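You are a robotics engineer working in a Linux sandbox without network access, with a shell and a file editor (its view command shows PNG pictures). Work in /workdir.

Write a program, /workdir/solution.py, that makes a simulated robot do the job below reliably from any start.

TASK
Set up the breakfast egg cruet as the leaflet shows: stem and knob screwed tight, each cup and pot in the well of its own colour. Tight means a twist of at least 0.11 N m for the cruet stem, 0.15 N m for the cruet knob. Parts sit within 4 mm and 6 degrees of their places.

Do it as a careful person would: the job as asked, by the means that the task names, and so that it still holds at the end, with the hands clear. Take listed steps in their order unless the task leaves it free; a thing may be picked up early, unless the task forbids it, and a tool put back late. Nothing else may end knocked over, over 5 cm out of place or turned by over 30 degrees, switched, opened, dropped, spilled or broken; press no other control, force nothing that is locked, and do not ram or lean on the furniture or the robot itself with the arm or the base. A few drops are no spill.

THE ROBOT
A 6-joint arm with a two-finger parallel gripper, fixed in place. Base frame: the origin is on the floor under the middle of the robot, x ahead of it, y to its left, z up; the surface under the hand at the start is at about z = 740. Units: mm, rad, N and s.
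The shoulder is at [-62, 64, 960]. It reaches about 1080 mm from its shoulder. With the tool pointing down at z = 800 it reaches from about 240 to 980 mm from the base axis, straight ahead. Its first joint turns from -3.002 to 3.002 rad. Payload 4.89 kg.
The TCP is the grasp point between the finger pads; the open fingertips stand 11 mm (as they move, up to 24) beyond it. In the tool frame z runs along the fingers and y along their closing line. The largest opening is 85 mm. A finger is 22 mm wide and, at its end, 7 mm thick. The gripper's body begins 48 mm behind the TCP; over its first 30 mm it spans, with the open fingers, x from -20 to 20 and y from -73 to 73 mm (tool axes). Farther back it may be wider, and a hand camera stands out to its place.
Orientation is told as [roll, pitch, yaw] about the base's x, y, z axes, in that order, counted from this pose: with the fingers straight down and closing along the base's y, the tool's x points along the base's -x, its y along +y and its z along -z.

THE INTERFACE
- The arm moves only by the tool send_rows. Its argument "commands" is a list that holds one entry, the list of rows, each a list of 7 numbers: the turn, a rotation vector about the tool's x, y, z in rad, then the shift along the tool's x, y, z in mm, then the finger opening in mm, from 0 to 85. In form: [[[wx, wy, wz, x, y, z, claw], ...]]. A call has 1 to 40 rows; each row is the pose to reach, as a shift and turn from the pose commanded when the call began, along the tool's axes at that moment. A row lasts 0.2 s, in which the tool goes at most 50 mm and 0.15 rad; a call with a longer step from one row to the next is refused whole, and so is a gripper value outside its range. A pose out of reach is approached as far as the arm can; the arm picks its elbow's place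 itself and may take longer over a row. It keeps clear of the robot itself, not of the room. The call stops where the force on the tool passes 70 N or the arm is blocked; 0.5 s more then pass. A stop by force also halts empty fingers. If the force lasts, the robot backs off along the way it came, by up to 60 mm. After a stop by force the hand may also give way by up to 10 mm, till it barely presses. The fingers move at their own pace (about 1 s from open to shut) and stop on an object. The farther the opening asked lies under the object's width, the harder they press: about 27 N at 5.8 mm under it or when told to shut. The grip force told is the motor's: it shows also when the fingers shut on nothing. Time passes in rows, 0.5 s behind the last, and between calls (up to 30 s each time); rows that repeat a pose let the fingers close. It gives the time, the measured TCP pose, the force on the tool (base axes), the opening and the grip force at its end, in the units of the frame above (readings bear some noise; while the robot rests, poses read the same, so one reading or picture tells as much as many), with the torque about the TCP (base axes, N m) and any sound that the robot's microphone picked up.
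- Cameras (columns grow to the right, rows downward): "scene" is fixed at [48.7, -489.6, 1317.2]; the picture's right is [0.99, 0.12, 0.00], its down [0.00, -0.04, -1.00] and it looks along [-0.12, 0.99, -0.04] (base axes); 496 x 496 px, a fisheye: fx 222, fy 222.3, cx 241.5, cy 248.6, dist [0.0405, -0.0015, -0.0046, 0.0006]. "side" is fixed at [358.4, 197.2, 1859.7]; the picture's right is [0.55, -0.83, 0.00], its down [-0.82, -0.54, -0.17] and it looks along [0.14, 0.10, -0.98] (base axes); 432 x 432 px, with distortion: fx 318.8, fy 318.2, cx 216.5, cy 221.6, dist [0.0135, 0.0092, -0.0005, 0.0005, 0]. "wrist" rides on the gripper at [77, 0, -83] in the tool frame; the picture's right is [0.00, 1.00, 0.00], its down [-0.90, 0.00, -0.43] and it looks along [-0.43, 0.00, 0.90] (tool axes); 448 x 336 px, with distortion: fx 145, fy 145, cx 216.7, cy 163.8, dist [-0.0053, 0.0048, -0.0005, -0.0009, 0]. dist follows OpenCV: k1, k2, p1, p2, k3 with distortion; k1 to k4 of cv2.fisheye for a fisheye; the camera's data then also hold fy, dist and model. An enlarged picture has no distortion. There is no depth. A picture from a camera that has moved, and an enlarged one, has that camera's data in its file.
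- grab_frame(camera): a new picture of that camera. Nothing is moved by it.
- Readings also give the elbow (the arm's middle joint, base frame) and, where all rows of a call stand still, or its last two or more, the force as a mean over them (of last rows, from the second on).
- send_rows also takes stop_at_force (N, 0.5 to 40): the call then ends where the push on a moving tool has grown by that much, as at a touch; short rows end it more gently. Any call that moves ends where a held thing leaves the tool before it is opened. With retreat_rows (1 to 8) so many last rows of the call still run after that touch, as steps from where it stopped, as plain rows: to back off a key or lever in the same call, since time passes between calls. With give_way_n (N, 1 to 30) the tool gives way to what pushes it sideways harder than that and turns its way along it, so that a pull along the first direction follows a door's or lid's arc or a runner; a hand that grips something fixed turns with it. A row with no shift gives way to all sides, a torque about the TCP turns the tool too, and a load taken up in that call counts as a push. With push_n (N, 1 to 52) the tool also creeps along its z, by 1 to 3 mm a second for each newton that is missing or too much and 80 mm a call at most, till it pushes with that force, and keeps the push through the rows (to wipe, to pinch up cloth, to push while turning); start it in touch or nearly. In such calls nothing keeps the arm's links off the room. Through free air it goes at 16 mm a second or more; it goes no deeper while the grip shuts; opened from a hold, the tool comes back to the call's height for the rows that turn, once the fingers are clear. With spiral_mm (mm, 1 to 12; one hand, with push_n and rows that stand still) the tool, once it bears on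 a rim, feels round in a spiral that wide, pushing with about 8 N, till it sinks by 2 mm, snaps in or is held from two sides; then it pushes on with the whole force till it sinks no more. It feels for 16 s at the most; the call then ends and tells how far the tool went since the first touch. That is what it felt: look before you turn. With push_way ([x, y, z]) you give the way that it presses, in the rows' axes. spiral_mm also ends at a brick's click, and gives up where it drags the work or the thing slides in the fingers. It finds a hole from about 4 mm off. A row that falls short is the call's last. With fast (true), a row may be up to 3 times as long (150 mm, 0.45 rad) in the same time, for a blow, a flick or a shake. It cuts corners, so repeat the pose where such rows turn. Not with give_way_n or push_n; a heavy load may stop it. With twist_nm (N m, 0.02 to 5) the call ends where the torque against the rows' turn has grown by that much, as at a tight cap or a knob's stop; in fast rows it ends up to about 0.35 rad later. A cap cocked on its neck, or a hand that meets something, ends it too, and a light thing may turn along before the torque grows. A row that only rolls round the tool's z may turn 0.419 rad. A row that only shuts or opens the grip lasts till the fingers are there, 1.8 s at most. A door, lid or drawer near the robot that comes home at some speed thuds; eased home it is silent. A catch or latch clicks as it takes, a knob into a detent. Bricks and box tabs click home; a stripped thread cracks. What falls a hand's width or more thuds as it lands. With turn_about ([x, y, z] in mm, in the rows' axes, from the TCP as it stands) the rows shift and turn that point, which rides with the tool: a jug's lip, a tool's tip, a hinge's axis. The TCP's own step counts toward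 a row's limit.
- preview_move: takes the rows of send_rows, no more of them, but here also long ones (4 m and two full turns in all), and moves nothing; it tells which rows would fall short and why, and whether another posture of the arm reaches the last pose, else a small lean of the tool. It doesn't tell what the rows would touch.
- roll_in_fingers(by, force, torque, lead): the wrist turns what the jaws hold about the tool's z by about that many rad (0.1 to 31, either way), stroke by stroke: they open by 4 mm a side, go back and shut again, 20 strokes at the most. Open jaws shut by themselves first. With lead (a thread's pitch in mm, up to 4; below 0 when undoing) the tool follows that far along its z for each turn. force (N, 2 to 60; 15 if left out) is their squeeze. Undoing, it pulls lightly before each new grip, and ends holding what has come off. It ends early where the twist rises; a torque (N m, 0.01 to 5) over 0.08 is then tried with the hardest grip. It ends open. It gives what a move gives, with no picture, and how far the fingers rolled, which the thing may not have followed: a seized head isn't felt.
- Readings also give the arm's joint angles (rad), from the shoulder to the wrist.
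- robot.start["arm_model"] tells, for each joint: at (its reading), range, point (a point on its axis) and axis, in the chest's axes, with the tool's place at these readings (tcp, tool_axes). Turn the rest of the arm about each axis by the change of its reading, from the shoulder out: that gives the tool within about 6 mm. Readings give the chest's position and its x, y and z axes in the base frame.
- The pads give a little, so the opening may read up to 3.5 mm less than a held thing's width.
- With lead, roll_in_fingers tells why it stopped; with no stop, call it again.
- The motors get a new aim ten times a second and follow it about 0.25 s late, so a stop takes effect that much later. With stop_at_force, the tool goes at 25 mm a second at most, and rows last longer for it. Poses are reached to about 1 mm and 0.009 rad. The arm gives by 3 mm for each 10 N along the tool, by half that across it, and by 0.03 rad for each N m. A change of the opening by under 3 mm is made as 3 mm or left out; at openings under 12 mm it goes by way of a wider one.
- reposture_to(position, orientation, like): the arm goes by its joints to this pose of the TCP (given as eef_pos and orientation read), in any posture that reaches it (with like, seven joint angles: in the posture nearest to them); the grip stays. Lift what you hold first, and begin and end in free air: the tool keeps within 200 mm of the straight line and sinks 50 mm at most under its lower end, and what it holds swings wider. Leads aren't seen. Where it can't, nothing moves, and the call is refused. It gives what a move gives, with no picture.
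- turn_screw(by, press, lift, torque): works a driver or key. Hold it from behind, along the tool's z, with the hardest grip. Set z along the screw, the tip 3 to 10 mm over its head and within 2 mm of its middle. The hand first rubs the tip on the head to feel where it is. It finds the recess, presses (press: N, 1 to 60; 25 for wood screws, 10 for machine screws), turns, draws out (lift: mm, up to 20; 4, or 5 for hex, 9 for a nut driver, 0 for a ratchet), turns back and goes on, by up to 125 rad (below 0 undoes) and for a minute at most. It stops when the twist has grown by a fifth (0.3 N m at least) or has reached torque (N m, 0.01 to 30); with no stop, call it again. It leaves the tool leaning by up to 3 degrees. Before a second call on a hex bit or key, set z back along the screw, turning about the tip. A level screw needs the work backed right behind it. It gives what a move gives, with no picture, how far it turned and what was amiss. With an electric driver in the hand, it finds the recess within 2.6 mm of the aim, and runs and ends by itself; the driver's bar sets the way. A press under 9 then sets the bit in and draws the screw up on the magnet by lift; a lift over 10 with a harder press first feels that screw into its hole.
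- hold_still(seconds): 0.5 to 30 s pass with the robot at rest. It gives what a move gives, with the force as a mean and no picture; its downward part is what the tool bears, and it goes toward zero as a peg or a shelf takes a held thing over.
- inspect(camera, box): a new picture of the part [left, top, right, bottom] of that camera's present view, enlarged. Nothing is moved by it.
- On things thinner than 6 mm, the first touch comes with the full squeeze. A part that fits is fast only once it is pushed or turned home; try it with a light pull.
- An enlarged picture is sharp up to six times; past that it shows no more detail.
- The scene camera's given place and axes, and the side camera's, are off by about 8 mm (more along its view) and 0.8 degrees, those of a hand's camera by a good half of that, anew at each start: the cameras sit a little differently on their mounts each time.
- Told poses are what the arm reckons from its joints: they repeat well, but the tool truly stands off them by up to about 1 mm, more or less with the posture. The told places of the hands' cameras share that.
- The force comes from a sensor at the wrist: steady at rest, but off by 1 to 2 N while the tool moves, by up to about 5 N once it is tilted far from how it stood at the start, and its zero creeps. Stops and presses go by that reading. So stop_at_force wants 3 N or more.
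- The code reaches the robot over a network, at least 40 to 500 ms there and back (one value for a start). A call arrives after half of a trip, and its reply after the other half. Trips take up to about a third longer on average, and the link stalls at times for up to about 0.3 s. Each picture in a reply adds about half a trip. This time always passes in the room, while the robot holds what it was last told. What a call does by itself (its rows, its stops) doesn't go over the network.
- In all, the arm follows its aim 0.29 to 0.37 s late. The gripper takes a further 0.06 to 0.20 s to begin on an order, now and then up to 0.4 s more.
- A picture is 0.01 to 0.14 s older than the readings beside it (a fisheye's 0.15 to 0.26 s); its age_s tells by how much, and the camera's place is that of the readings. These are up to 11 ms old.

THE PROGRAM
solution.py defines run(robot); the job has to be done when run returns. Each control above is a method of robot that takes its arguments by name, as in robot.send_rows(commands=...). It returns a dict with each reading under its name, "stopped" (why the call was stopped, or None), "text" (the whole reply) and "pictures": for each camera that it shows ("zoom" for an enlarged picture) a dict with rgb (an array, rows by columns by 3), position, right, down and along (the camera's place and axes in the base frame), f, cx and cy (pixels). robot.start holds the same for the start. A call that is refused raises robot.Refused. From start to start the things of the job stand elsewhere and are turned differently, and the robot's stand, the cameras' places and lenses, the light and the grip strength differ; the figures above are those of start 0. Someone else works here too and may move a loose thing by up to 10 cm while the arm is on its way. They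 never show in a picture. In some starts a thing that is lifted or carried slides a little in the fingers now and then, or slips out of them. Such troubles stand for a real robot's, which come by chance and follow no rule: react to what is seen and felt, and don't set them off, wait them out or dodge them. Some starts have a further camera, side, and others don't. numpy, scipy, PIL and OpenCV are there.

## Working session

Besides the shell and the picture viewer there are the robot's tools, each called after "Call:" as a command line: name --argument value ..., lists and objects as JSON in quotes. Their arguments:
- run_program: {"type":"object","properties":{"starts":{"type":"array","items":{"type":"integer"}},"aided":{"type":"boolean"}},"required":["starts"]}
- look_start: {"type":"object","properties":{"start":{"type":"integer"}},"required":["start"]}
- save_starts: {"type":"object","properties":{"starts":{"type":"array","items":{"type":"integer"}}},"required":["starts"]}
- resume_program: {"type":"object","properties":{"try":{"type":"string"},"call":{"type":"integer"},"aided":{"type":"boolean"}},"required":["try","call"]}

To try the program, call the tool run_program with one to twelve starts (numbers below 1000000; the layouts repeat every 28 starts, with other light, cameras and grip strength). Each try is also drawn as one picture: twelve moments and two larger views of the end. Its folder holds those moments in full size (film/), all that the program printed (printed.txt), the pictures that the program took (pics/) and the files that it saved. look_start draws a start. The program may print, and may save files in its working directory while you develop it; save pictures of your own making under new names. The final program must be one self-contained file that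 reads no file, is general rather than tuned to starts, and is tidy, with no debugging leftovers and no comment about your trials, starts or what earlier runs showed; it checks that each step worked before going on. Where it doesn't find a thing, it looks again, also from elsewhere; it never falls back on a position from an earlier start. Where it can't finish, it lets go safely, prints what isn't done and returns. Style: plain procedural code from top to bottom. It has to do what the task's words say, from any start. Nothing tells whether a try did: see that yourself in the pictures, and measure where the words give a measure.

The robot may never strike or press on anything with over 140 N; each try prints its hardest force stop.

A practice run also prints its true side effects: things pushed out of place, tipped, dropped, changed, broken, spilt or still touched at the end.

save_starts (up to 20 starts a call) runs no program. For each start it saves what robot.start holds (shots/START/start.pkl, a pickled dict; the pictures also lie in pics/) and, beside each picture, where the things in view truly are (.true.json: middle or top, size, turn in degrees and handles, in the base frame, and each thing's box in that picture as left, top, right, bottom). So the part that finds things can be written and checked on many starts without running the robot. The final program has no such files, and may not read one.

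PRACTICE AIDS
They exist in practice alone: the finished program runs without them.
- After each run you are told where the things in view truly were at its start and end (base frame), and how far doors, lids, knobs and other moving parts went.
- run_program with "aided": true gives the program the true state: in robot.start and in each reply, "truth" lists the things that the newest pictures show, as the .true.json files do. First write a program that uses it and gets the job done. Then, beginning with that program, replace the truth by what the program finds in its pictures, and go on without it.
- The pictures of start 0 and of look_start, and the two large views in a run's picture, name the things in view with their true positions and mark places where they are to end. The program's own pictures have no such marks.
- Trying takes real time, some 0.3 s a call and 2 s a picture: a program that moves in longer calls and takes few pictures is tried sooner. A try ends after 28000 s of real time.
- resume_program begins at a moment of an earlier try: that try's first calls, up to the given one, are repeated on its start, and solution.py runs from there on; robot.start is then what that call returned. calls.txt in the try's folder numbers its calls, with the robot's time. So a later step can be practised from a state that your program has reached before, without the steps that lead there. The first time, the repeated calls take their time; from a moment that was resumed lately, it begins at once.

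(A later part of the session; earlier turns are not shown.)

```bash
cd /workdir; ls; wc -l src/*; cat src/a_head.py src/b_vision.py
```

```text
__pycache__
build.py
c0.npy
calib_dev.py
dev_preview.py
dev_survey.py
devlib.py
devtail.py
dv.py
edit.py
lg.sh
pics
rect.py
runs
sheet.py
shots
solution.py
src
start0
t1.py
t10.py
t11.py
t2.py
t3.py
t4.py
t5.py
t6.py
t7.py
t8.py
t9.py
truth.py
v
vw.py
   64 src/a_head.py
  263 src/b_vision.py
  232 src/c_arm.py
  233 src/d_scene.py
  465 src/e_task.py
 1257 total
"""Sets up the egg cruet in the leaflet's order: stem, spoon ring, knob, cups, pots, eggs, spoons.

All seeing is done with the hand camera, which is first calibrated on the base's painted wells.
Things are found by fitting their outlines to the edges in pictures. Units: mm, rad, N.
"""
from functools import lru_cache
from itertools import permutations, product
from types import SimpleNamespace as Record

import cv2
import numpy as np
from scipy.optimize import least_squares
from scipy.spatial.transform import Rotation

TABLE = 740.0
UP = np.array([0.0, 0.0, 1.0])
LEVEL = np.eye(3)
SHOULDER = np.array([60.0, 0.0, 960.0])

# Sizes of the cruet. A profile lists (radius, height) from a part's foot to its top.
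DECK = 18.0
WELL_FLOOR = 10.0
CUP_WELLS = [(58, -50), (58, 50), (-58, 50), (-58, -50)]
POT_WELLS = [(-116, 0), (116, 0)]
RING_HOLES = [(34, 0), (0, 34), (-34, 0), (0, -34)]
RACK_HOLES = [(-81, 0), (-27, 0), (27, 0), (81, 0)]
PROFILES = {
    "stem": [(0, 0), (14, 0), (14, 4.5), (8, 13.5), (6.8, 60), (11, 64), (11, 90), (3, 90), (3, 120), (0, 120)],
    "ring": [(0, 0), (43, 0), (43, 7.5), (12, 7.5), (12, 19.5), (0, 19.5)],
    "knob": [(0, 0), (9, 0), (8, 8), (13, 12.5), (13, 25), (6.5, 30), (0, 30)],
    "cup": [(0, 0), (17, 0), (17, 7), (10.5, 14), (10.5, 16), (19, 23), (23.5, 29), (25, 36), (25, 46.5), (0, 46.5)],
    "pot": [(0, 0), (16, 0), (16, 54), (8, 60), (0, 60)],
    "egg": [(0, 0), (7, 0), (13, 4), (18, 10), (20.7, 17), (21.5, 24), (20.5, 32), (17.5, 41), (13, 49),
            (7, 54), (0, 55.5)],
    "spoon": [(0, 0), (3.5, 0), (3.5, 70), (6.5, 70), (6.5, 80.5), (3, 86), (0, 86)],
}
# Where a part shows its own colour: between two heights, at a share of its radius.
SKINS = {"stem": (10, 85, 0.5), "ring": (6, 7, 0.8), "knob": (14, 26, 0.7), "cup": (36, 45, 0.5),
         "pot": (5, 30, 0.9), "egg": (18, 42, 0.7)}
# A colour is (brightness against the picture, red against green, blue against green); see colour_at.
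COLOURS = {"red": (-0.35, 0.76, -0.16), "yellow": (-0.2, 0.13, -0.85), "green": (-0.3, -0.45, -0.46),
           "blue": (-0.27, -0.53, 0.42), "white": (0.08, 0.01, -0.04), "black": (-0.42, -0.12, 0.1),
           "steel": (-0.1, 0.0, 0.0), "wood": (-0.15, 0.33, -0.51), "shell": (0.05, 0.24, -0.32)}
# The parts in the leaflet's order; the spoons, which stand in a rack, come after them.
PARTS = [("stem", "steel"), ("ring", "wood"), ("knob", "white"), ("cup", "red"), ("cup", "yellow"), ("cup", "green"),
         ("cup", "blue"), ("pot", "white"), ("pot", "black")] + [("egg", "shell")] * 4
# How a part is held: at this height over its foot, where it has this width.
GRIPS = {"stem": (69, 22), "ring": (15, 24), "knob": (17, 26), "cup": (38, 50), "pot": (33, 32), "egg": (24, 42),
         "spoon": (97, 22)}
# Heights over a part's final place: where it enters its seat, and where it comes to rest before any screwing.
SEATS = {"stem": (12, 4), "ring": (30, 0), "knob": (10, 9.8), "cup": (8, 0), "pot": (8, 0), "egg": (8, 0), "spoon": (70, 0)}
# The twist (N m) that the threaded parts are given.
TWISTS = {"stem": 0.2, "knob": 0.2}
# The hand's leans and yaws that are tried. A part that is not round fits its seat at every so many of these yaws.
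LEANS = np.radians(sorted(range(-52, 53, 4), key=abs))
YAWS = 48
YAW_STEPS = {"ring": YAWS // 4, "spoon": YAWS}
# Furniture as blocks: (middle along its x, half length, half width, margin, height). A wall stands behind the leaflet.
BLOCKS = {
    "base": [(0, 99, 39, 46, DECK), (0, 0, 0, 3, 30)],
    "tray": [(0, 54, 54, 16, 18)],
    "rack": [(0, 105, 16, 0, 84), (-103, 2, 30, 0, 84), (103, 2, 30, 0, 84), (0, 105, 30, 0, 6)],
    "leaflet": [(95 + 9.1 * k, 95 - 9.1 * k, 212, 0, 33 * (k + 1)) for k in range(8)] + [(290, 100, 2000, 0, 2000)],
}


# ---------------------------------------------------------------- geometry

def unit(v):
    return v / np.maximum(np.linalg.norm(v, axis=-1, keepdims=True), 1e-9)


def turn(rotvec):
    return Rotation.from_rotvec(rotvec).as_matrix()


def heading(angle):
    return np.stack([np.cos(angle), np.sin(angle), np.zeros_like(angle, dtype=float)], -1)


def bearing(v):
    return np.arctan2(v[..., 1], v[..., 0])


def wrap(angle, period=2 * np.pi):
    return (angle + period / 2) % period - period / 2


def span(a, b):
    """Horizontal distance."""
    return np.linalg.norm((a - b)[..., :2], axis=-1)


def thing_at(kind, place, axes=LEVEL):
    return Record(kind=kind, name=kind, place=np.array(place, float), axes=axes, score=0.0, done=False)


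def on(thing, x, y, z):
    """A point of the thing's own frame."""
    return thing.place + thing.axes @ np.array([x, y, z], float)


def grid(centre, radius, step):
    """Level points round a centre."""
    ticks = np.arange(-(radius // step), radius // step + 1) * step
    x, y = [m.ravel() for m in np.meshgrid(ticks, ticks)]
    return centre + np.column_stack([x, y, 0 * x])[np.hypot(x, y) <= radius]


# ---------------------------------------------------------------- outlines
# An outline is an array of rows (point, tangent) in a thing's own frame.

def circle(centre, radius, spacing):
    out = heading(np.linspace(0, 2 * np.pi, max(12, int(2 * np.pi * radius / spacing)), endpoint=False))
    return np.hstack([np.asarray(centre, float) + radius * out, np.cross(UP, out)])


def polygon(corners, spacing):
    corners = np.array(corners, float)
    runs = np.roll(corners, -1, 0) - corners
    ends = np.cumsum(np.linalg.norm(runs, axis=1))
    marks = np.arange(spacing / 2, ends[-1], spacing)
    side = np.searchsorted(ends, marks)
    tangents = unit(runs[side])
    return np.hstack([corners[side] + runs[side] - (ends[side] - marks)[:, None] * tangents, tangents])


def slab(half_x, half_y, corner, height, spacing):
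    """The top edge of a board with round corners."""
    out = heading(np.add.outer(np.arange(4) * np.pi / 2, np.linspace(0.01, 1.56, 7)).ravel())
    return polygon(np.sign(out) * [half_x - corner, half_y - corner, 0] + corner * out + height * UP, spacing)


def hidden_by(profile, points, eye):
    """Which points a body of revolution, standing at the origin, hides from the eye."""
    radii, heights = np.array(profile[1:-1], float).T
    trail = points[:, None] + unit(eye - points)[:, None] * np.geomspace(1.5, 150, 40)[:, None]
    room = np.interp(trail[..., 2], heights + 1e-3 * np.arange(len(heights)), radii, left=-1, right=-1)
    return (np.hypot(trail[..., 0], trail[..., 1]) < room - 0.35).any(1)


def revolved(profile, eye, spacing):
    """The silhouette and the creases of a body of revolution that stands at the origin."""
    corners = np.array(profile, float)
    runs = np.diff(corners, axis=0)
    normals = unit(runs[:, ::-1] * [1, -1])
    distance = max(np.hypot(eye[0], eye[1]), 1e-6)
    rows = []
    for start, run, (nr, nz) in zip(corners, runs, normals):
        cosine = (nr * start[0] + nz * (start[1] - eye[2])) / (nr * distance) if nr > 1e-6 else 2
        if abs(cosine) < 1:
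            count = max(1, int(np.linalg.norm(run) / spacing))
            along = start + (np.arange(count)[:, None] + 0.5) / count * run
            for out in heading(bearing(eye) + np.arccos(cosine) * np.array([1, -1])):
                tangent = np.tile(unit(run[0] * out + run[1] * UP), (count, 1))
                rows.append(np.hstack([along[:, :1] * out + along[:, 1:] * UP, tangent]))
    for (radius, height), below, above in zip(corners[1:-1], normals[:-1], normals[1:]):
        ring = circle([0, 0, height], radius, spacing)
        out = np.cross(ring[:, 3:], UP)
        faces = [((eye - ring[:, :3]) * (n[0] * out + n[1] * UP)).sum(1) > 0 for n in (below, above)]
        convex = below[0] * above[1] - below[1] * above[0] > 0
        sharp = below @ above < 0.8
        rows.append(ring[(faces[0] & faces[1] & sharp) | ((faces[0] ^ faces[1]) & convex)])
    return np.vstack(rows)


def outline_of(kind, eye, spacing):
    """The edges of a thing that an eye at this place of the thing's frame can see."""
    wells = [circle([*at, DECK], 24.6, spacing) for at in CUP_WELLS]
    wells += [circle([*at, DECK], 22.6, spacing) for at in POT_WELLS]
    if kind == "wells":
        return np.vstack(wells)
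    if kind == "base":
        return np.vstack(wells + [slab(145, 85, 46, DECK, 2 * spacing)])
    if kind == "tray":
        dents = [circle([x, y, 18], 20, spacing) for x in (-38, 38) for y in (-38, 38)]
        return np.vstack(dents + [slab(70, 70, 16, 18, spacing)])
    if kind == "rack":
        foot = slab(105, 30, 1, 4, spacing)
        return np.vstack([slab(105, 15.5, 1, 84, spacing), foot[(foot[:, 1] * eye[1] > 0) | (abs(eye[1]) < 0.3 * eye[2])]])
    if kind == "leaflet":
        return polygon([(0, -211, 0), (0, 211, 0), (146, 211, 263), (146, -211, 263)], spacing)
    if kind == "holes":
        rows = np.vstack([circle([*at, 8], 4.6, spacing / 2) for at in RING_HOLES] + [circle([0, 0, 8], 43, spacing)])
        return rows[~hidden_by(PROFILES["ring"], rows[:, :3], eye)]
    rows = revolved(PROFILES[kind], eye, spacing)
    if kind == "cup" and eye[2] > 46:
        rows = np.vstack([rows, circle([0, 0, 46.5], 22.5, spacing)])
    if kind == "spoon":
        angles = np.linspace(0, 2 * np.pi, 32, endpoint=False)
        rows = np.vstack([rows, polygon(np.c_[11 * np.cos(angles), 0 * angles - 1, 100 + 16 * np.sin(angles)], spacing)])
    return rows[~hidden_by(PROFILES[kind], rows[:, :3], eye)]


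@lru_cache(maxsize=4000)
def rough_outline(kind, way):
    """About sixty outline points, as seen from a direction."""
    rows = outline_of(kind, 350 * unit(np.array(way, float)), 2.0)
    return rows[::max(1, len(rows) // (60 if kind in PROFILES else 120))].astype(np.float32)


# ---------------------------------------------------------------- pictures

def mount(view, correction):
    """Puts the view's camera at its told place, corrected by (shift, turn) in its own axes."""
    view.eye = view.told_eye + view.told_axes @ correction[:3]
    view.axes = view.told_axes @ turn(correction[3:])
    return view


def project(view, points):
    q = (points - view.eye) @ view.axes
    return q[..., :2] / np.maximum(q[..., 2:], 1.0) * view.f + view.centre


def flatten(view, points, tangents):
    """Picture places of outline points, and the outline's unit normals there."""
    uv = project(view, points)
    return uv, unit(project(view, points + 0.2 * tangents) - uv)[:, ::-1] * [1, -1]


def sample(image, uv):
    flat = uv.reshape(-1, 2).astype(np.float32)
    count = len(flat)
    flat = np.concatenate([flat, np.zeros((1024 - count % 1024, 2), np.float32)]).reshape(-1, 1024, 2)
    values = cv2.remap(image, flat, None, cv2.INTER_LINEAR)
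    return values.reshape(-1, *image.shape[2:])[:count].reshape(uv.shape[:-1] + image.shape[2:])


def shows(view, points):
    """Which points are in the picture and not behind a finger."""
    return sample(view.free, project(view, points)) > 250


def edge_map(view, blur):
    """Per pixel: (cos, sin) of twice an edge's direction, times its clearness, and 1 where the view is free."""
    image = cv2.GaussianBlur(view.rgb.astype(np.float32), (0, 0), blur)
    dx, dy = cv2.Sobel(image, -1, 1, 0) / 8, cv2.Sobel(image, -1, 0, 1) / 8
    xx, xy, yy = (dx * dx).sum(2), (dx * dy).sum(2), (dy * dy).sum(2)
    level = xx + yy + 20 * np.percentile(xx + yy, 25) + (0.015 * image.mean() / blur) ** 2 * 3
    free = (view.free > 250).astype(np.float32)
    return np.dstack([(xx - yy) / level * free, 2 * xy / level * free, free])


def match(view, edges, kind, places, axes):
    """For each place: how well the thing's outline lies on edges (-1 to 1), and the share of it in view."""
    scores, shares = np.zeros(len(places)), np.zeros(len(places))
    ways = np.rint(unit(view.eye - places) @ axes * 5).astype(int)
    codes = (ways + 5) @ [121, 11, 1]
    size = np.array(view.free.shape[::-1]) / 2
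    codes[(np.abs(project(view, places) - size) > size * (1.2 if kind in PROFILES else 2)).any(1)] = -1
    for code in np.unique(codes[codes >= 0]):
        group = np.flatnonzero(codes == code)
        rows = rough_outline(kind, tuple(ways[group[0]]))
        points, tangents = rows[:, :3] @ axes.T, rows[:, 3:] @ axes.T
        nx, ny = flatten(view, places[group].mean(0) + points, tangents)[1].T.astype(np.float32)
        q = ((places[group] - view.eye) @ view.axes).astype(np.float32)[:, None] + (points @ view.axes).astype(np.float32)
        found = sample(edges, q[..., :2] * (view.f / np.maximum(q[..., 2:], 1.0)) + view.centre.astype(np.float32))
        seen = found[..., 2].sum(1)
        scores[group] = (found[..., 0] @ (nx * nx - ny * ny) + found[..., 1] @ (2 * nx * ny)) / np.maximum(seen, 1)
        shares[group] = seen / len(rows)
    return scores, shares


def visible_outline(view, thing, others):
    """Points and tangents of the thing's outline that neither the fingers nor other parts hide."""
    eye = (view.eye - thing.place) @ thing.axes
    rows = outline_of(thing.kind, eye, max(1.0, 3 * np.linalg.norm(eye) / view.f))
    points, tangents = thing.place + rows[:, :3] @ thing.axes.T, rows[:, 3:] @ thing.axes.T
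    keep = shows(view, points)
    for other in others:
        if other.kind in PROFILES and 0 < np.linalg.norm(other.place - thing.place) < 250:
            local, eye = (points - other.place) @ other.axes, (view.eye - other.place) @ other.axes
            keep &= ~hidden_by([(r + 1, h) for r, h in PROFILES[other.kind]], local, eye)
    return points[keep], tangents[keep]


def nearest_edges(view, uv, normals, reach):
    """Signed distance (pixels) along each normal to the best edge nearby, and that edge's weight."""
    image = cv2.GaussianBlur(view.rgb.astype(np.float32), (0, 0), 0.9)
    steps = np.arange(-np.ceil(reach) - 2, np.ceil(reach) + 2.1, 0.25)
    along = normals[:, ::-1] * [1, -1]
    lines = sum(sample(image, (uv + k * along)[:, None] + steps[:, None] * normals[:, None]) for k in (-1, 0, 1)) / 3
    slopes, steps = np.linalg.norm(lines[:, 4:] - lines[:, :-4], axis=2), steps[2:-2]
    peaks = (slopes >= np.roll(slopes, 1, 1)) & (slopes >= np.roll(slopes, -1, 1)) & (np.abs(steps) <= reach)
    merit = peaks * np.sqrt(slopes) * np.exp(-(steps / reach) ** 2)
    best = merit.argmax(1)
    top = slopes[np.arange(len(uv)), best] * (merit.max(1) > 0)
    crest = np.clip(slopes - 0.7 * top[:, None], 0, None) * (np.abs(steps - steps[best, None]) < 1.3)
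    return crest @ steps / (crest.sum(1) + 1e-9), top ** 2 / (top ** 2 + (0.04 * image.mean() + 1) ** 2)


def refine(views, thing, spread, others=(), frame=LEVEL, reach=3.0):
    """A copy of the thing, moved so that its outline lies on the edges; its score is the share that does.

    The spread is the room to move: shifts along the frame's axes, then turns about them.
    """
    thing = Record(**vars(thing))
    spread, moved = np.array(spread, float), np.zeros(6)
    for shrink in (1.0, 0.7, 0.5, 0.35, 0.25):
        slopes, offsets, weights, widths = [], [], [], []
        for view in views:
            points, tangents = visible_outline(view, thing, others)
            if len(points) < 8:
                continue
            uv, normals = flatten(view, points, tangents)
            pixels = max(2.0, shrink * reach * view.f / np.linalg.norm(thing.place - view.eye))
            offset, weight = nearest_edges(view, uv, normals, pixels)
            motions = list(frame.T) + [np.cross(axis, points - thing.place) for axis in frame.T]
            slopes.append(np.column_stack([((project(view, points + 1e-3 * m) - uv) * normals).sum(1) * 1e3
                                           for m in motions]) * spread)
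            offsets.append(offset)
            weights.append(weight)
            widths.append(np.full(len(uv), pixels / 3))
        if not slopes:
            thing.score = 0.0
            return thing
        slopes, offsets, weights, widths = map(np.concatenate, (slopes, offsets, weights, widths))
        step = np.zeros(6)
        for _ in range(6):
            trust = weights / (1 + ((offsets - slopes @ step) / widths) ** 2) ** 2 * 0.3
            step = np.linalg.solve(slopes.T * trust @ slopes + np.eye(6), slopes.T * trust @ offsets - moved)
        moved += step
        thing.place = thing.place + frame @ (step * spread)[:3]
        thing.axes = turn(frame @ (step * spread)[3:]) @ thing.axes
    thing.score = np.mean(weights * (np.abs(offsets - slopes @ step) < 1.2))
    return thing
```

```bash
cd /workdir; cat src/c_arm.py
```

```text
# ---------------------------------------------------------------- the arm's shape and reach
# A pose is (x, y, z, yaw, lean): the closing line stays level, the fingers lean towards heading(yaw).
# The yaw is not wrapped, so that it tells how far the wrist is wound.

def tool_axes(poses):
    ahead, sin, cos = heading(poses[..., 3]), np.sin(poses[..., 4:]), np.cos(poses[..., 4:])
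    return np.stack([-cos * ahead - sin * UP, np.cross(UP, ahead), sin * ahead - cos * UP], -1)


def shifted(poses, shift):
    return np.concatenate([poses[..., :3] + shift, poses[..., 3:]], -1)


def backed(poses, distance):
    """The poses drawn back, halfway between upward and along the fingers."""
    return shifted(poses, distance * unit(UP - tool_axes(poses)[..., 2]))


def fingertip(gap):
    """How far the fingertips stand beyond the TCP."""
    return np.interp(gap, [0, 32, 43, 50, 65, 85], [24.5, 23.8, 22.7, 21.5, 18, 11])


def posture(poses):
    """Whether the arm can take the poses, how far its wrist is wound, and points along its links."""
    axes = tool_axes(poses)
    hand = poses[..., :3] - 242 * axes[..., 2]
    swing = bearing(hand - SHOULDER) - np.arcsin(np.minimum(1, 134 / span(hand, SHOULDER)))
    left = heading(swing + np.pi / 2)
    link = unit(np.cross(axes[..., 2], left))
    wrist = hand - 100 * link - 127 * left
    ahead, above = ((wrist - SHOULDER) * heading(swing)).sum(-1), wrist[..., 2] - SHOULDER[2]
    stretch = np.hypot(ahead, above)
    nod = np.arctan2(ahead, above) - np.arccos(np.clip((425 ** 2 + stretch ** 2 - 392 ** 2) / (850 * stretch), -1, 1))
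    elbow = SHOULDER + 425 * (np.sin(nod)[..., None] * heading(swing) + np.cos(nod)[..., None] * UP) + 7 * left
    rough = swing - poses[..., 3]
    wound = rough + wrap(np.arctan2((link * axes[..., 1]).sum(-1), -(link * axes[..., 0]).sum(-1)) - rough)
    possible = (stretch < 806) & (np.abs(wound) < 3.0) & (nod > 0.17 * np.abs(swing) - 0.36) & (span(poses[..., :3], SHOULDER) > 290)
    links = [hand, hand - 100 * link, wrist, 0.75 * wrist + 0.25 * elbow, (wrist + elbow) / 2]
    return Record(possible=possible, wound=wound, links=np.stack(links, -2))


def within_reach(pose, inward=0.0):
    """The nearest possible pose on the line to the shoulder, after a step inward."""
    steps = np.array(sorted(np.arange(-400, 301, 10), key=abs))[:, None] - inward
    poses = shifted(np.tile(pose, (len(steps), 1)), steps * heading(bearing(pose[:3] - SHOULDER)))
    return poses[posture(poses).possible.argmax()]


def hand_balls(gap):
    """The gripper as balls (x, y, z, radius) in the tool's frame."""
    tip, half = fingertip(gap), gap / 2
    balls = [(0, 0, -78, 31), (0, 0, -110, 40), (0, 0, -150, 40), (0, 0, -195, 40), (-36, 0, -90, 25),
             (84, 0, -96, 22), (55, 0, -110, 12)]
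    for x, y in product((-1, 1), (-1, 1)):
        balls += [(7 * x, y * (half + 3.75), tip - depth, 4.5) for depth in (4.5, 13, 23, 34)]
        balls += [(0, y * (half + 8), tip - 22 + 10 * x, 7.5), (9 * x, y * (half + 10), tip - 46, 11),
                  (9 * x, y * (half + 22), tip - 46, 11), (9 * x, y * (half / 2 + 40), tip - 68, 11),
                  (9 * x, y * 58, tip - 90, 12)]
    return np.array(balls, float)


def blocks_of(thing):
    """Upright blocks that hold the thing: (x, y, yaw, half length, half width, margin, top)."""
    if thing.kind in PROFILES:
        lying = np.hypot(*thing.axes[:2, 2])
        corners = PROFILES[thing.kind][1:-1] + [(11, 116)] * (thing.kind == "spoon")
        corners = [(r, h) for k, (r, h) in enumerate(corners) if lying > 0.2 or all(r > above for above, _ in corners[k + 1:])]
        return [(*on(thing, 0, 0, h)[:2], 0, 0, 0, r, on(thing, 0, 0, h)[2] + r * lying) for r, h in corners]
    return [(*on(thing, x, 0, 0)[:2], bearing(thing.axes[:, 0]), *size, thing.place[2] + top)
            for x, *size, top in BLOCKS[thing.kind]]


def clearance(job, poses, gap, spare=(), loaded=False):
    """For each pose: the least distance of arm, hand and load from the table and all things but the spared."""
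    balls = hand_balls(gap)
    if loaded and job.held:
        rims = np.vstack([circle([0, 0, h], r, 99)[:, :3] for r, h in PROFILES[job.held.kind][1:-1]])
        balls = np.vstack([balls, np.c_[job.hold.place + rims @ job.hold.axes.T, np.zeros(len(rims))]])
    centres = poses[:, None, :3] + balls[:, :3] @ tool_axes(poses).transpose(0, 2, 1)
    centres = np.concatenate([centres, posture(poses).links], 1)
    radii = np.r_[balls[:, 3], 55, 55, 55, 45, 45]
    room = centres[..., 2] - TABLE
    for thing in job.things:
        if thing is job.held or any(thing is other for other in spare):
            continue
        for x, y, yaw, length, width, margin, top in blocks_of(thing):
            local = np.abs((centres[..., :2] - [x, y]) @ np.array([[np.cos(yaw), -np.sin(yaw)], [np.sin(yaw), np.cos(yaw)]]))
            beside = np.hypot(np.maximum(local[..., 0] - length, 0), np.maximum(local[..., 1] - width, 0)) - margin
            over = centres[..., 2] - top
            room = np.minimum(room, np.where((beside > 0) & (over > 0), np.hypot(beside, over), np.maximum(beside, over)))
    return (room - radii).min(1)


# ---------------------------------------------------------------- moving

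class Stuck(Exception):
    """A step that could not be done."""


def read(job, reply):
    """Takes over a reply's readings; a held part goes with the hand."""
    job.axes = Rotation.from_euler("xyz", reply["orientation"]).as_matrix() @ np.diag([-1.0, 1.0, -1.0])
    rough = reply["joint angles"][0] - reply["joint angles"][-1]
    yaw = rough + wrap(bearing(job.axes[:, 1]) - np.pi / 2 - rough)
    job.pose = np.r_[reply["eef_pos"], yaw, np.arctan2(job.axes[:, 2] @ heading(yaw), -job.axes[2, 2])]
    job.gap, job.stopped, job.force = reply["finger_gap"], reply["stopped"], np.array(reply["wrist_force"], float)
    if job.held:
        job.held.place, job.held.axes = job.pose[:3] + job.axes @ job.hold.place, job.axes @ job.hold.axes


def follow(job, poses, **options):
    """Sends the hand along the poses with the present opening; False where a call was stopped."""
    for first in range(0, len(poses), 20):
        batch = np.asarray(poses[first:first + 20])
        rows = np.c_[Rotation.from_matrix(job.axes.T @ tool_axes(batch)).as_rotvec(),
                     (batch[:, :3] - job.pose[:3]) @ job.axes, np.full(len(batch), job.opening)]
        read(job, job.robot.send_rows(commands=[rows.tolist()], **options))
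        if job.stopped or np.linalg.norm(job.pose[:3] - batch[-1, :3]) > 15:
            return False
    return True


def line(start, end, step=35.0, swing=False):
    """Poses after the start up to the end: straight, or swinging round the shoulder."""
    def polar(pose):
        return np.r_[span(pose[:3], SHOULDER), bearing(pose[:3] - SHOULDER), pose[2:]]

    count = max(1.15 * np.linalg.norm(end[:3] - start[:3]) / step, 290 * np.linalg.norm(end[3:] - start[3:]) / step)
    shares = np.linspace(0, 1, int(count) + 2)[1:, None]
    if not swing:
        return start + shares * (end - start)
    path = polar(start) + shares * (polar(end) - polar(start))
    return np.c_[(SHOULDER + path[:, :1] * heading(path[:, 1]))[:, :2], path[:, 2:]]


def settle(job, goal):
    """Takes out what is left between the hand and a pose close by."""
    for _ in range(2):
        if np.abs((goal - job.pose) * [1, 1, 1, 70, 70]).max() > 0.3:
            follow(job, [*line(job.pose, goal), goal])


def route(job, goal, spare):
    """A clear path to the goal: straight if it is near, else up, over and down."""
    ends = clearance(job, np.array([job.pose, goal]), job.opening, spare, True)
    need, best = min(18.0, ends.min() - 1), (-np.inf, None)
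    lowest = TABLE + 85 + (job.pose[2] - job.held.place[2] if job.held else 25)
    ways = [[job.pose, goal]] * bool(np.abs((goal - job.pose) * [1, 1, 0.2, 100, 100]).max() < 30)
    for rise, inward in product((0, 30, 60, 100, 150, 220), (0, 70, 160)):
        height = max(job.pose[2], goal[2], lowest) + rise
        ways.append([job.pose] + [within_reach(np.r_[p[:2], height, p[3:]], inward) for p in (job.pose, goal)] + [goal])
    for way in ways:
        legs = [line(a, b, 12.0, k == 1) for k, (a, b) in enumerate(zip(way, way[1:]))]
        if not posture(np.vstack(legs[1:] or legs)).possible.all():
            continue
        rooms = [clearance(job, leg, job.opening, spare, True).min() for leg in legs]
        slack = min(room - (18 if k == 1 else need) for k, room in enumerate(rooms))
        if slack > best[0]:
            best = slack, way
        if slack >= 0:
            break
    if best[0] < 1 - need - 10:
        raise Stuck("there is no clear way for the arm")
    way = best[1]
    return [pose for k, (a, b) in enumerate(zip(way, way[1:])) for pose in (*line(a, b, swing=k == 1), b)] + [goal]


def travel(job, goal, spare=()):
    """Goes through free air to the goal; gives up early if a held part is lost."""
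    for _ in range(4):
        follow(job, route(job, goal, spare))
        if job.held and job.gap < GRIPS[job.held.kind][1] / 2:
            return
        if np.abs((goal - job.pose) * [1, 1, 1, 200, 200]).max() < 8:
            return
    raise Stuck("the arm does not get where it should")


def feel(job, goal, step, force=4.0):
    """Creeps straight to the goal; True where it touches something on the way."""
    return not follow(job, line(job.pose, goal, step), stop_at_force=force)


def set_opening(job, opening):
    job.opening = float(opening)
    read(job, job.robot.send_rows(commands=[[[0.0] * 6 + [job.opening]] * 2]))


# ---------------------------------------------------------------- taking pictures

def lens_of(job, picture):
    """The hand camera of an unenlarged picture, in the tool's frame."""
    view = make_view(job, picture)
    return Record(eye=(view.eye - job.pose[:3]) @ job.axes, axes=job.axes.T @ view.axes, f=view.f, centre=view.centre)


def blank(view, points):
    cv2.fillConvexPoly(view.free, cv2.convexHull(np.clip(project(view, points), -2e4, 2e4).astype(np.int32)), 0)


def make_view(job, picture):
    """A hand camera picture with its camera, and a mask of what the gripper leaves free."""
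    left, _, right = np.linalg.svd(np.column_stack([picture["right"], picture["down"], picture["along"]]))
    view = Record(rgb=picture["rgb"], f=float(picture["f"]), centre=np.array([picture["cx"], picture["cy"]], float),
                  told_eye=np.array(picture["position"], float), told_axes=left @ right)
    mount(view, job.correction)
    view.free = np.zeros(view.rgb.shape[:2], np.uint8)
    view.free[3:-3, 3:-3] = 255
    half, tip = job.gap / 2, fingertip(job.gap)
    blocks = [product((-38, 38), (-45, 45), (-47, -70))]
    for side in (-1, 1):
        blocks.append(product((-12, 12), (side * half, side * (half + 15)), (tip + 1, tip - 40)))
        blocks.append(product((-20, 20), (side * half, side * (half + 50)), (tip - 36, -70)))
    for corners in blocks:
        blank(view, job.pose[:3] + np.array(list(corners), float) @ job.axes.T)
    return view


def look(job, box=(0, 0, 448, 336)):
    return make_view(job, job.robot.inspect(camera="wrist", box=[int(n) for n in box])["pictures"]["zoom"])


def close_up(job, points, margin):
    """An enlarged picture of the points and a margin (mm) round them."""
    view = Record(eye=job.pose[:3] + job.axes @ job.lens.eye, axes=job.axes @ job.lens.axes, f=job.lens.f, centre=job.lens.centre)
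    uv = np.clip(project(view, (np.array(points)[:, None] + margin * np.vstack([LEVEL, -LEVEL])).reshape(-1, 3)), 0, [448, 336])
    half = np.array([4, 3]) * np.clip((np.ptp(uv, axis=0) / [8, 6]).max(), 9.5, 56)
    centre = np.clip((uv.min(0) + uv.max(0)) / 2, half, [448, 336] - half)
    return look(job, np.r_[centre - half, centre + half])
```

```bash
cd /workdir; cat src/d_scene.py
```

```text
# ---------------------------------------------------------------- finding things

def rate(views, kind, places, turns, blur, best_of):
    """For each turn and place: the mean match of the thing's outline in the views that show it best."""
    best = np.zeros((best_of + 1, len(turns), len(places)), np.float32)
    for view in views:
        edges = edge_map(view, blur)
        for k, axes in enumerate(turns):
            scores, shares = match(view, edges, kind, places, axes)
            best[0, k] = scores * np.minimum(1, shares / 0.7)
        best.sort(axis=0)
    return best[1:].mean(0)


def busy(views, places, within):
    """The places that have a clear edge nearby in most of the views that show them."""
    votes, count = np.zeros(len(places)), np.zeros(len(places))
    for view in views:
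        edges = edge_map(view, 1.0)
        gaps = cv2.distanceTransform((np.hypot(edges[..., 0], edges[..., 1]) < 0.8).astype(np.uint8), cv2.DIST_L2, 3)
        shown = shows(view, places)
        count += shown
        votes += shown & (sample(gaps, project(view, places)) * ((places - view.eye) @ view.axes[:, 2]) < within * view.f)
    return places[votes > 0.7 * count]


def yaws(start, stop, step):
    return [turn(angle * UP) for angle in np.arange(start, stop, step)]


def search(views, kind, places, turns, blur=1.0, best_of=1):
    """The thing at the best of these places and turns."""
    scores = rate(views, kind, places, turns, blur, best_of)
    k, i = np.unravel_index(scores.argmax(), scores.shape)
    thing = thing_at(kind, places[i], turns[k])
    thing.score = scores[k, i]
    return thing


def halved(view):
    return Record(**{**vars(view), "rgb": cv2.pyrDown(view.rgb), "free": cv2.pyrDown(view.free),
                     "f": view.f / 2, "centre": view.centre / 2})


def find_board(views, kind, places, turns, best_of):
    """A large thing that stands on the table: searched roughly, then finely, then fitted."""
    thing = search([halved(view) for view in views], kind, busy(views, places, 40 if kind != "rack" else 20), turns, 1.3, best_of)
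    yaw = bearing(thing.axes[:, 0])
    thing = search(views, kind, grid(thing.place, 16, 2), yaws(yaw - 0.08, yaw + 0.09, 0.016), 1.2, best_of)
    return refine(views, thing, [4, 4, 0, 0, 0, 0.03])


def calibrate(views, base):
    """The hand camera's true mounting, from the painted wells as they show in views from many poses."""
    outline = outline_of("wells", None, 4.0)
    seen = []
    for view in views:
        wells = search([view], "wells", grid(base.place, 20, 2), [base.axes], 2.0)
        for spread in ([4, 4, 4, 0, 0, 0.02], [2, 2, 4, 0.02, 0.02, 0.02]):
            wells = refine([view], wells, spread)
        points = wells.place + outline[:, :3] @ wells.axes.T
        uv, normals = flatten(view, points, outline[:, 3:] @ wells.axes.T)
        offsets, weights = nearest_edges(view, uv, normals, 2.0)
        seen.append((view, uv + offsets[:, None] * normals, normals, weights * shows(view, points)))

    def misfit(x):
        points = base.place + [x[6], x[7], 0] + outline[:, :3] @ (turn(x[8] * UP) @ base.axes).T
        misses = [((project(mount(view, x[:6]), points) - edges) * normals).sum(1) * weights
                  for view, edges, normals, weights in seen]
        return np.concatenate(misses + [x[:3] / 8, x[3:6] / 0.016])

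    x = np.zeros(9)
    for width in (5.0, 0.5):
        x = least_squares(misfit, x, loss="cauchy", f_scale=width, x_scale=[1, 1, 1, .01, .01, .01, 1, 1, .01]).x
    fitted = thing_at("base", base.place + [x[6], x[7], 0], turn(x[8] * UP) @ base.axes)
    return x[:6], fitted, np.median(np.abs(misfit(x)))


def colour_at(view, points):
    """Brightness against the whole picture, then red and blue against green."""
    red, green, blue = np.log(np.median(sample(view.rgb, project(view, points)), axis=0) + 8.0)
    tint = np.array([red - green, blue - green])
    brightness = (red + green + blue) / 3 - np.log(np.median(view.rgb[::4, ::4]) + 8.0)
    return np.r_[0.4 * brightness, tint / np.hypot(0.8, np.linalg.norm(tint))]


def colour_of(views, part):
    """The part's colour in the views that show most of its side."""
    radii, heights = np.array(PROFILES[part.kind][1:-1], float).T
    low, high, share = SKINS[part.kind]
    levels = np.linspace(low, high, 6)[:, None, None]
    out = heading(np.linspace(0, 2 * np.pi, 24, endpoint=False))
    skin = (np.interp(levels, heights, radii) * share * out + levels * UP).reshape(-1, 3)
    colours = []
    for view in sorted(views, key=lambda view: abs(unit(view.eye - part.place) @ part.axes[:, 2])):
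        facing = np.cos(bearing(skin) - bearing((view.eye - part.place) @ part.axes)) > 0.5
        points = part.place + skin[facing] @ part.axes.T
        if shows(view, points).mean() > 0.6:
            colours.append(colour_at(view, points[shows(view, points)]))
    return np.median(colours[:5], axis=0) if colours else np.full(3, 9.0)


def candidates(views, kind, places, count):
    """The most likely things of a kind that stand at these places, fitted and with their colours."""
    scores, found = rate(views, kind, places, [LEVEL], 1.0, min(3, len(views)))[0], []
    while len(found) < count and len(places) and scores.max() > 0.1:
        thing = refine(views, thing_at(kind, places[scores.argmax()]), [3, 3, 0, 0, 0, 0])
        thing.score, thing.tint = (thing.score + scores.max()) / 2, colour_of(views, thing)
        found.append(thing)
        scores[span(places, places[scores.argmax()]) < 20] = -1
    return found


def likeness(candidate, part):
    return candidate.score - 0.8 * max(0.0, np.linalg.norm(candidate.tint - COLOURS[part.colour]) - 0.15)


def vacant(places, things, margin):
    """The places that lie at least a margin away from all the things."""
    for x, y, yaw, length, width, radius, _ in [block for thing in things for block in blocks_of(thing)]:
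        local = np.abs((places - [x, y, 0]) @ turn(yaw * UP))
        places = places[np.hypot(np.maximum(local[:, 0] - length, 0), np.maximum(local[:, 1] - width, 0)) > radius + margin]
    return places


def identify(job, views, parts, places):
    """Finds these parts at the places, the clearest first; returns those that it did not find."""
    job.things = [thing for thing in job.things if all(thing is not part for part in parts)]
    places = busy(views, vacant(places, job.things, 5), 25)
    offers = []
    for kind in {part.kind for part in parts}:
        wanted = [part for part in parts if part.kind == kind]
        offers += [(likeness(found, part), found, part) for found in candidates(views, kind, places, len(wanted) + 6) for part in wanted]
    for merit, found, part in sorted(offers, key=lambda offer: -offer[0]):
        room = max(r for r, _ in PROFILES[part.kind]) - 4
        if merit > 0.35 and all(thing is not part for thing in job.things) and len(vacant(found.place[None], job.things, room)):
            part.place, part.axes, part.score = found.place, found.axes, merit
            job.things.append(part)
    return [part for part in parts if all(thing is not part for thing in job.things)]


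def mask(views, board):
    """Takes a board, and what lies behind it, out of the views."""
    for view in views:
        rows = outline_of(board.kind, (view.eye - board.place) @ board.axes, 10.0)
        blank(view, board.place + rows[:, :3] @ board.axes.T)


def table_places(centre, radius, step):
    """Places on the table round a centre, as far as the arm can get to them."""
    places = grid(np.r_[centre[:2], TABLE], radius, step)
    return places[np.abs(span(places, SHOULDER) - 730) < 420]


def station(job, azimuth, radius, lean):
    """Two pictures of the table from high above."""
    travel(job, within_reach(np.r_[(radius * heading(azimuth))[:2], 1150, azimuth, lean]))
    return [look(job, box) for box in ((0, 0, 250, 188), (198, 0, 448, 188))]


def overview(job, twist=0.0):
    """Pictures of the whole table; a twist takes them from other places."""
    stations = ((-0.55, 480, 0.15), (-0.55, 760, 0.2), (-0.2, 760, 0.2), (0.2, 760, 0.2), (0.55, 760, 0.2),
                (0.55, 480, 0.15), (0, 480, 0.25))
    azimuth = bearing(job.base.place) + twist
    return [view for side, radius, lean in stations for view in station(job, azimuth + side, radius - 150 * abs(twist), lean)]


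def find_base(job):
    """Finds the base, calibrates the hand camera on it and reads the colours of its wells."""
    start = bearing(job.pose[:3])
    for side in (0, -0.7, 0.7, 0, -1.4, 1.4):
        wide = station(job, np.clip(start + side, -1.5, 1.5), 480, 0.25)
        places = table_places(np.zeros(3), 950, 9)
        base = find_board(wide, "base", places[np.abs(bearing(places) - job.pose[3]) < 1.1], yaws(0, np.pi, 0.08), 1)
        if base.score < 0.5:
            continue
        job.things, views = [base], []
        for twist, height, left in ((0, 1000, 0), (0, 1040, 200), (1.6, 1000, 0), (1.6, 860, 0), (0, 860, 0),
                                    (-1.6, 860, 0), (-1.6, 1000, 0), (0, 1040, -200)):
            yaw = bearing(base.place) + twist
            travel(job, within_reach(np.r_[(base.place + turn(yaw * UP) @ [40, left, 0])[:2], height, yaw, 0]))
            views.append(look(job, (92 - 0.35 * left, 0, 342 - 0.35 * left, 188)))
        travel(job, within_reach(np.r_[job.pose[:2], 1150, job.pose[3:]]))
        correction, base, misfit = calibrate(views + [view for view in wide if shows(view, base.place)], base)
        base = refine([mount(view, correction) for view in views], base, [3, 3, 0, 0, 0, 0.03])
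        note("base", base, misfit, correction)
        if misfit < 0.4 and base.score > 0.7:
            job.correction, job.base, job.things = correction, base, [base]
            for kind, wells in (("cup", CUP_WELLS), ("pot", POT_WELLS)):
                seen = [colour_at(views[0], circle(on(base, *well, WELL_FLOOR), 8, 3)[:, :3]) for well in wells]
                orders = permutations(colour for other, colour in PARTS if other == kind)
                order = min(orders, key=lambda order: np.square(np.subtract(seen, [COLOURS[c] for c in order])).sum())
                job.wells.update(zip(order, wells))
            return
    raise Stuck("the cruet base was not found")


def find_furniture(job, views):
    """Adds the leaflet, the spoon rack and the egg tray to the known things; False if one of them is unclear."""
    job.things, azimuth = [job.base], bearing(job.base.place)
    for kind, turns in (("leaflet", yaws(azimuth - 0.8, azimuth + 0.8, 0.05)), ("rack", yaws(0, np.pi, 0.1)),
                        ("tray", yaws(0, np.pi / 2, 0.13))):
        board = find_board(views, kind, vacant(table_places(job.base.place, 620, 10), job.things, 20), turns, 3)
        note("board", board)
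        if board.score < 0.4:
            return False
        job.things.append(board)
        if kind == "rack":
            job.rack = board
        if kind != "tray":
            mask(views, board)
    return True


def survey(job):
    """Finds everything on the table; a part that stays unseen is looked for again when its turn comes."""
    find_base(job)
    views = []
    for twist in (0.0, 0.2, -0.2):
        views += overview(job, twist)
        if find_furniture(job, views):
            break
    else:
        raise Stuck("the leaflet, the spoon rack or the egg tray was not found")
    identify(job, views, [part for part in job.parts if part.kind != "spoon"], table_places(job.base.place, 750, 3))
    if job.rack.axes[:, 1] @ (job.rack.place - SHOULDER) < 0:
        job.rack.axes = turn(np.pi * UP) @ job.rack.axes
    for spoon, hole in zip([part for part in job.parts if part.kind == "spoon"], RACK_HOLES):
        spoon.place, spoon.axes = on(job.rack, *hole, 14), job.rack.axes
        job.things.append(spoon)
```

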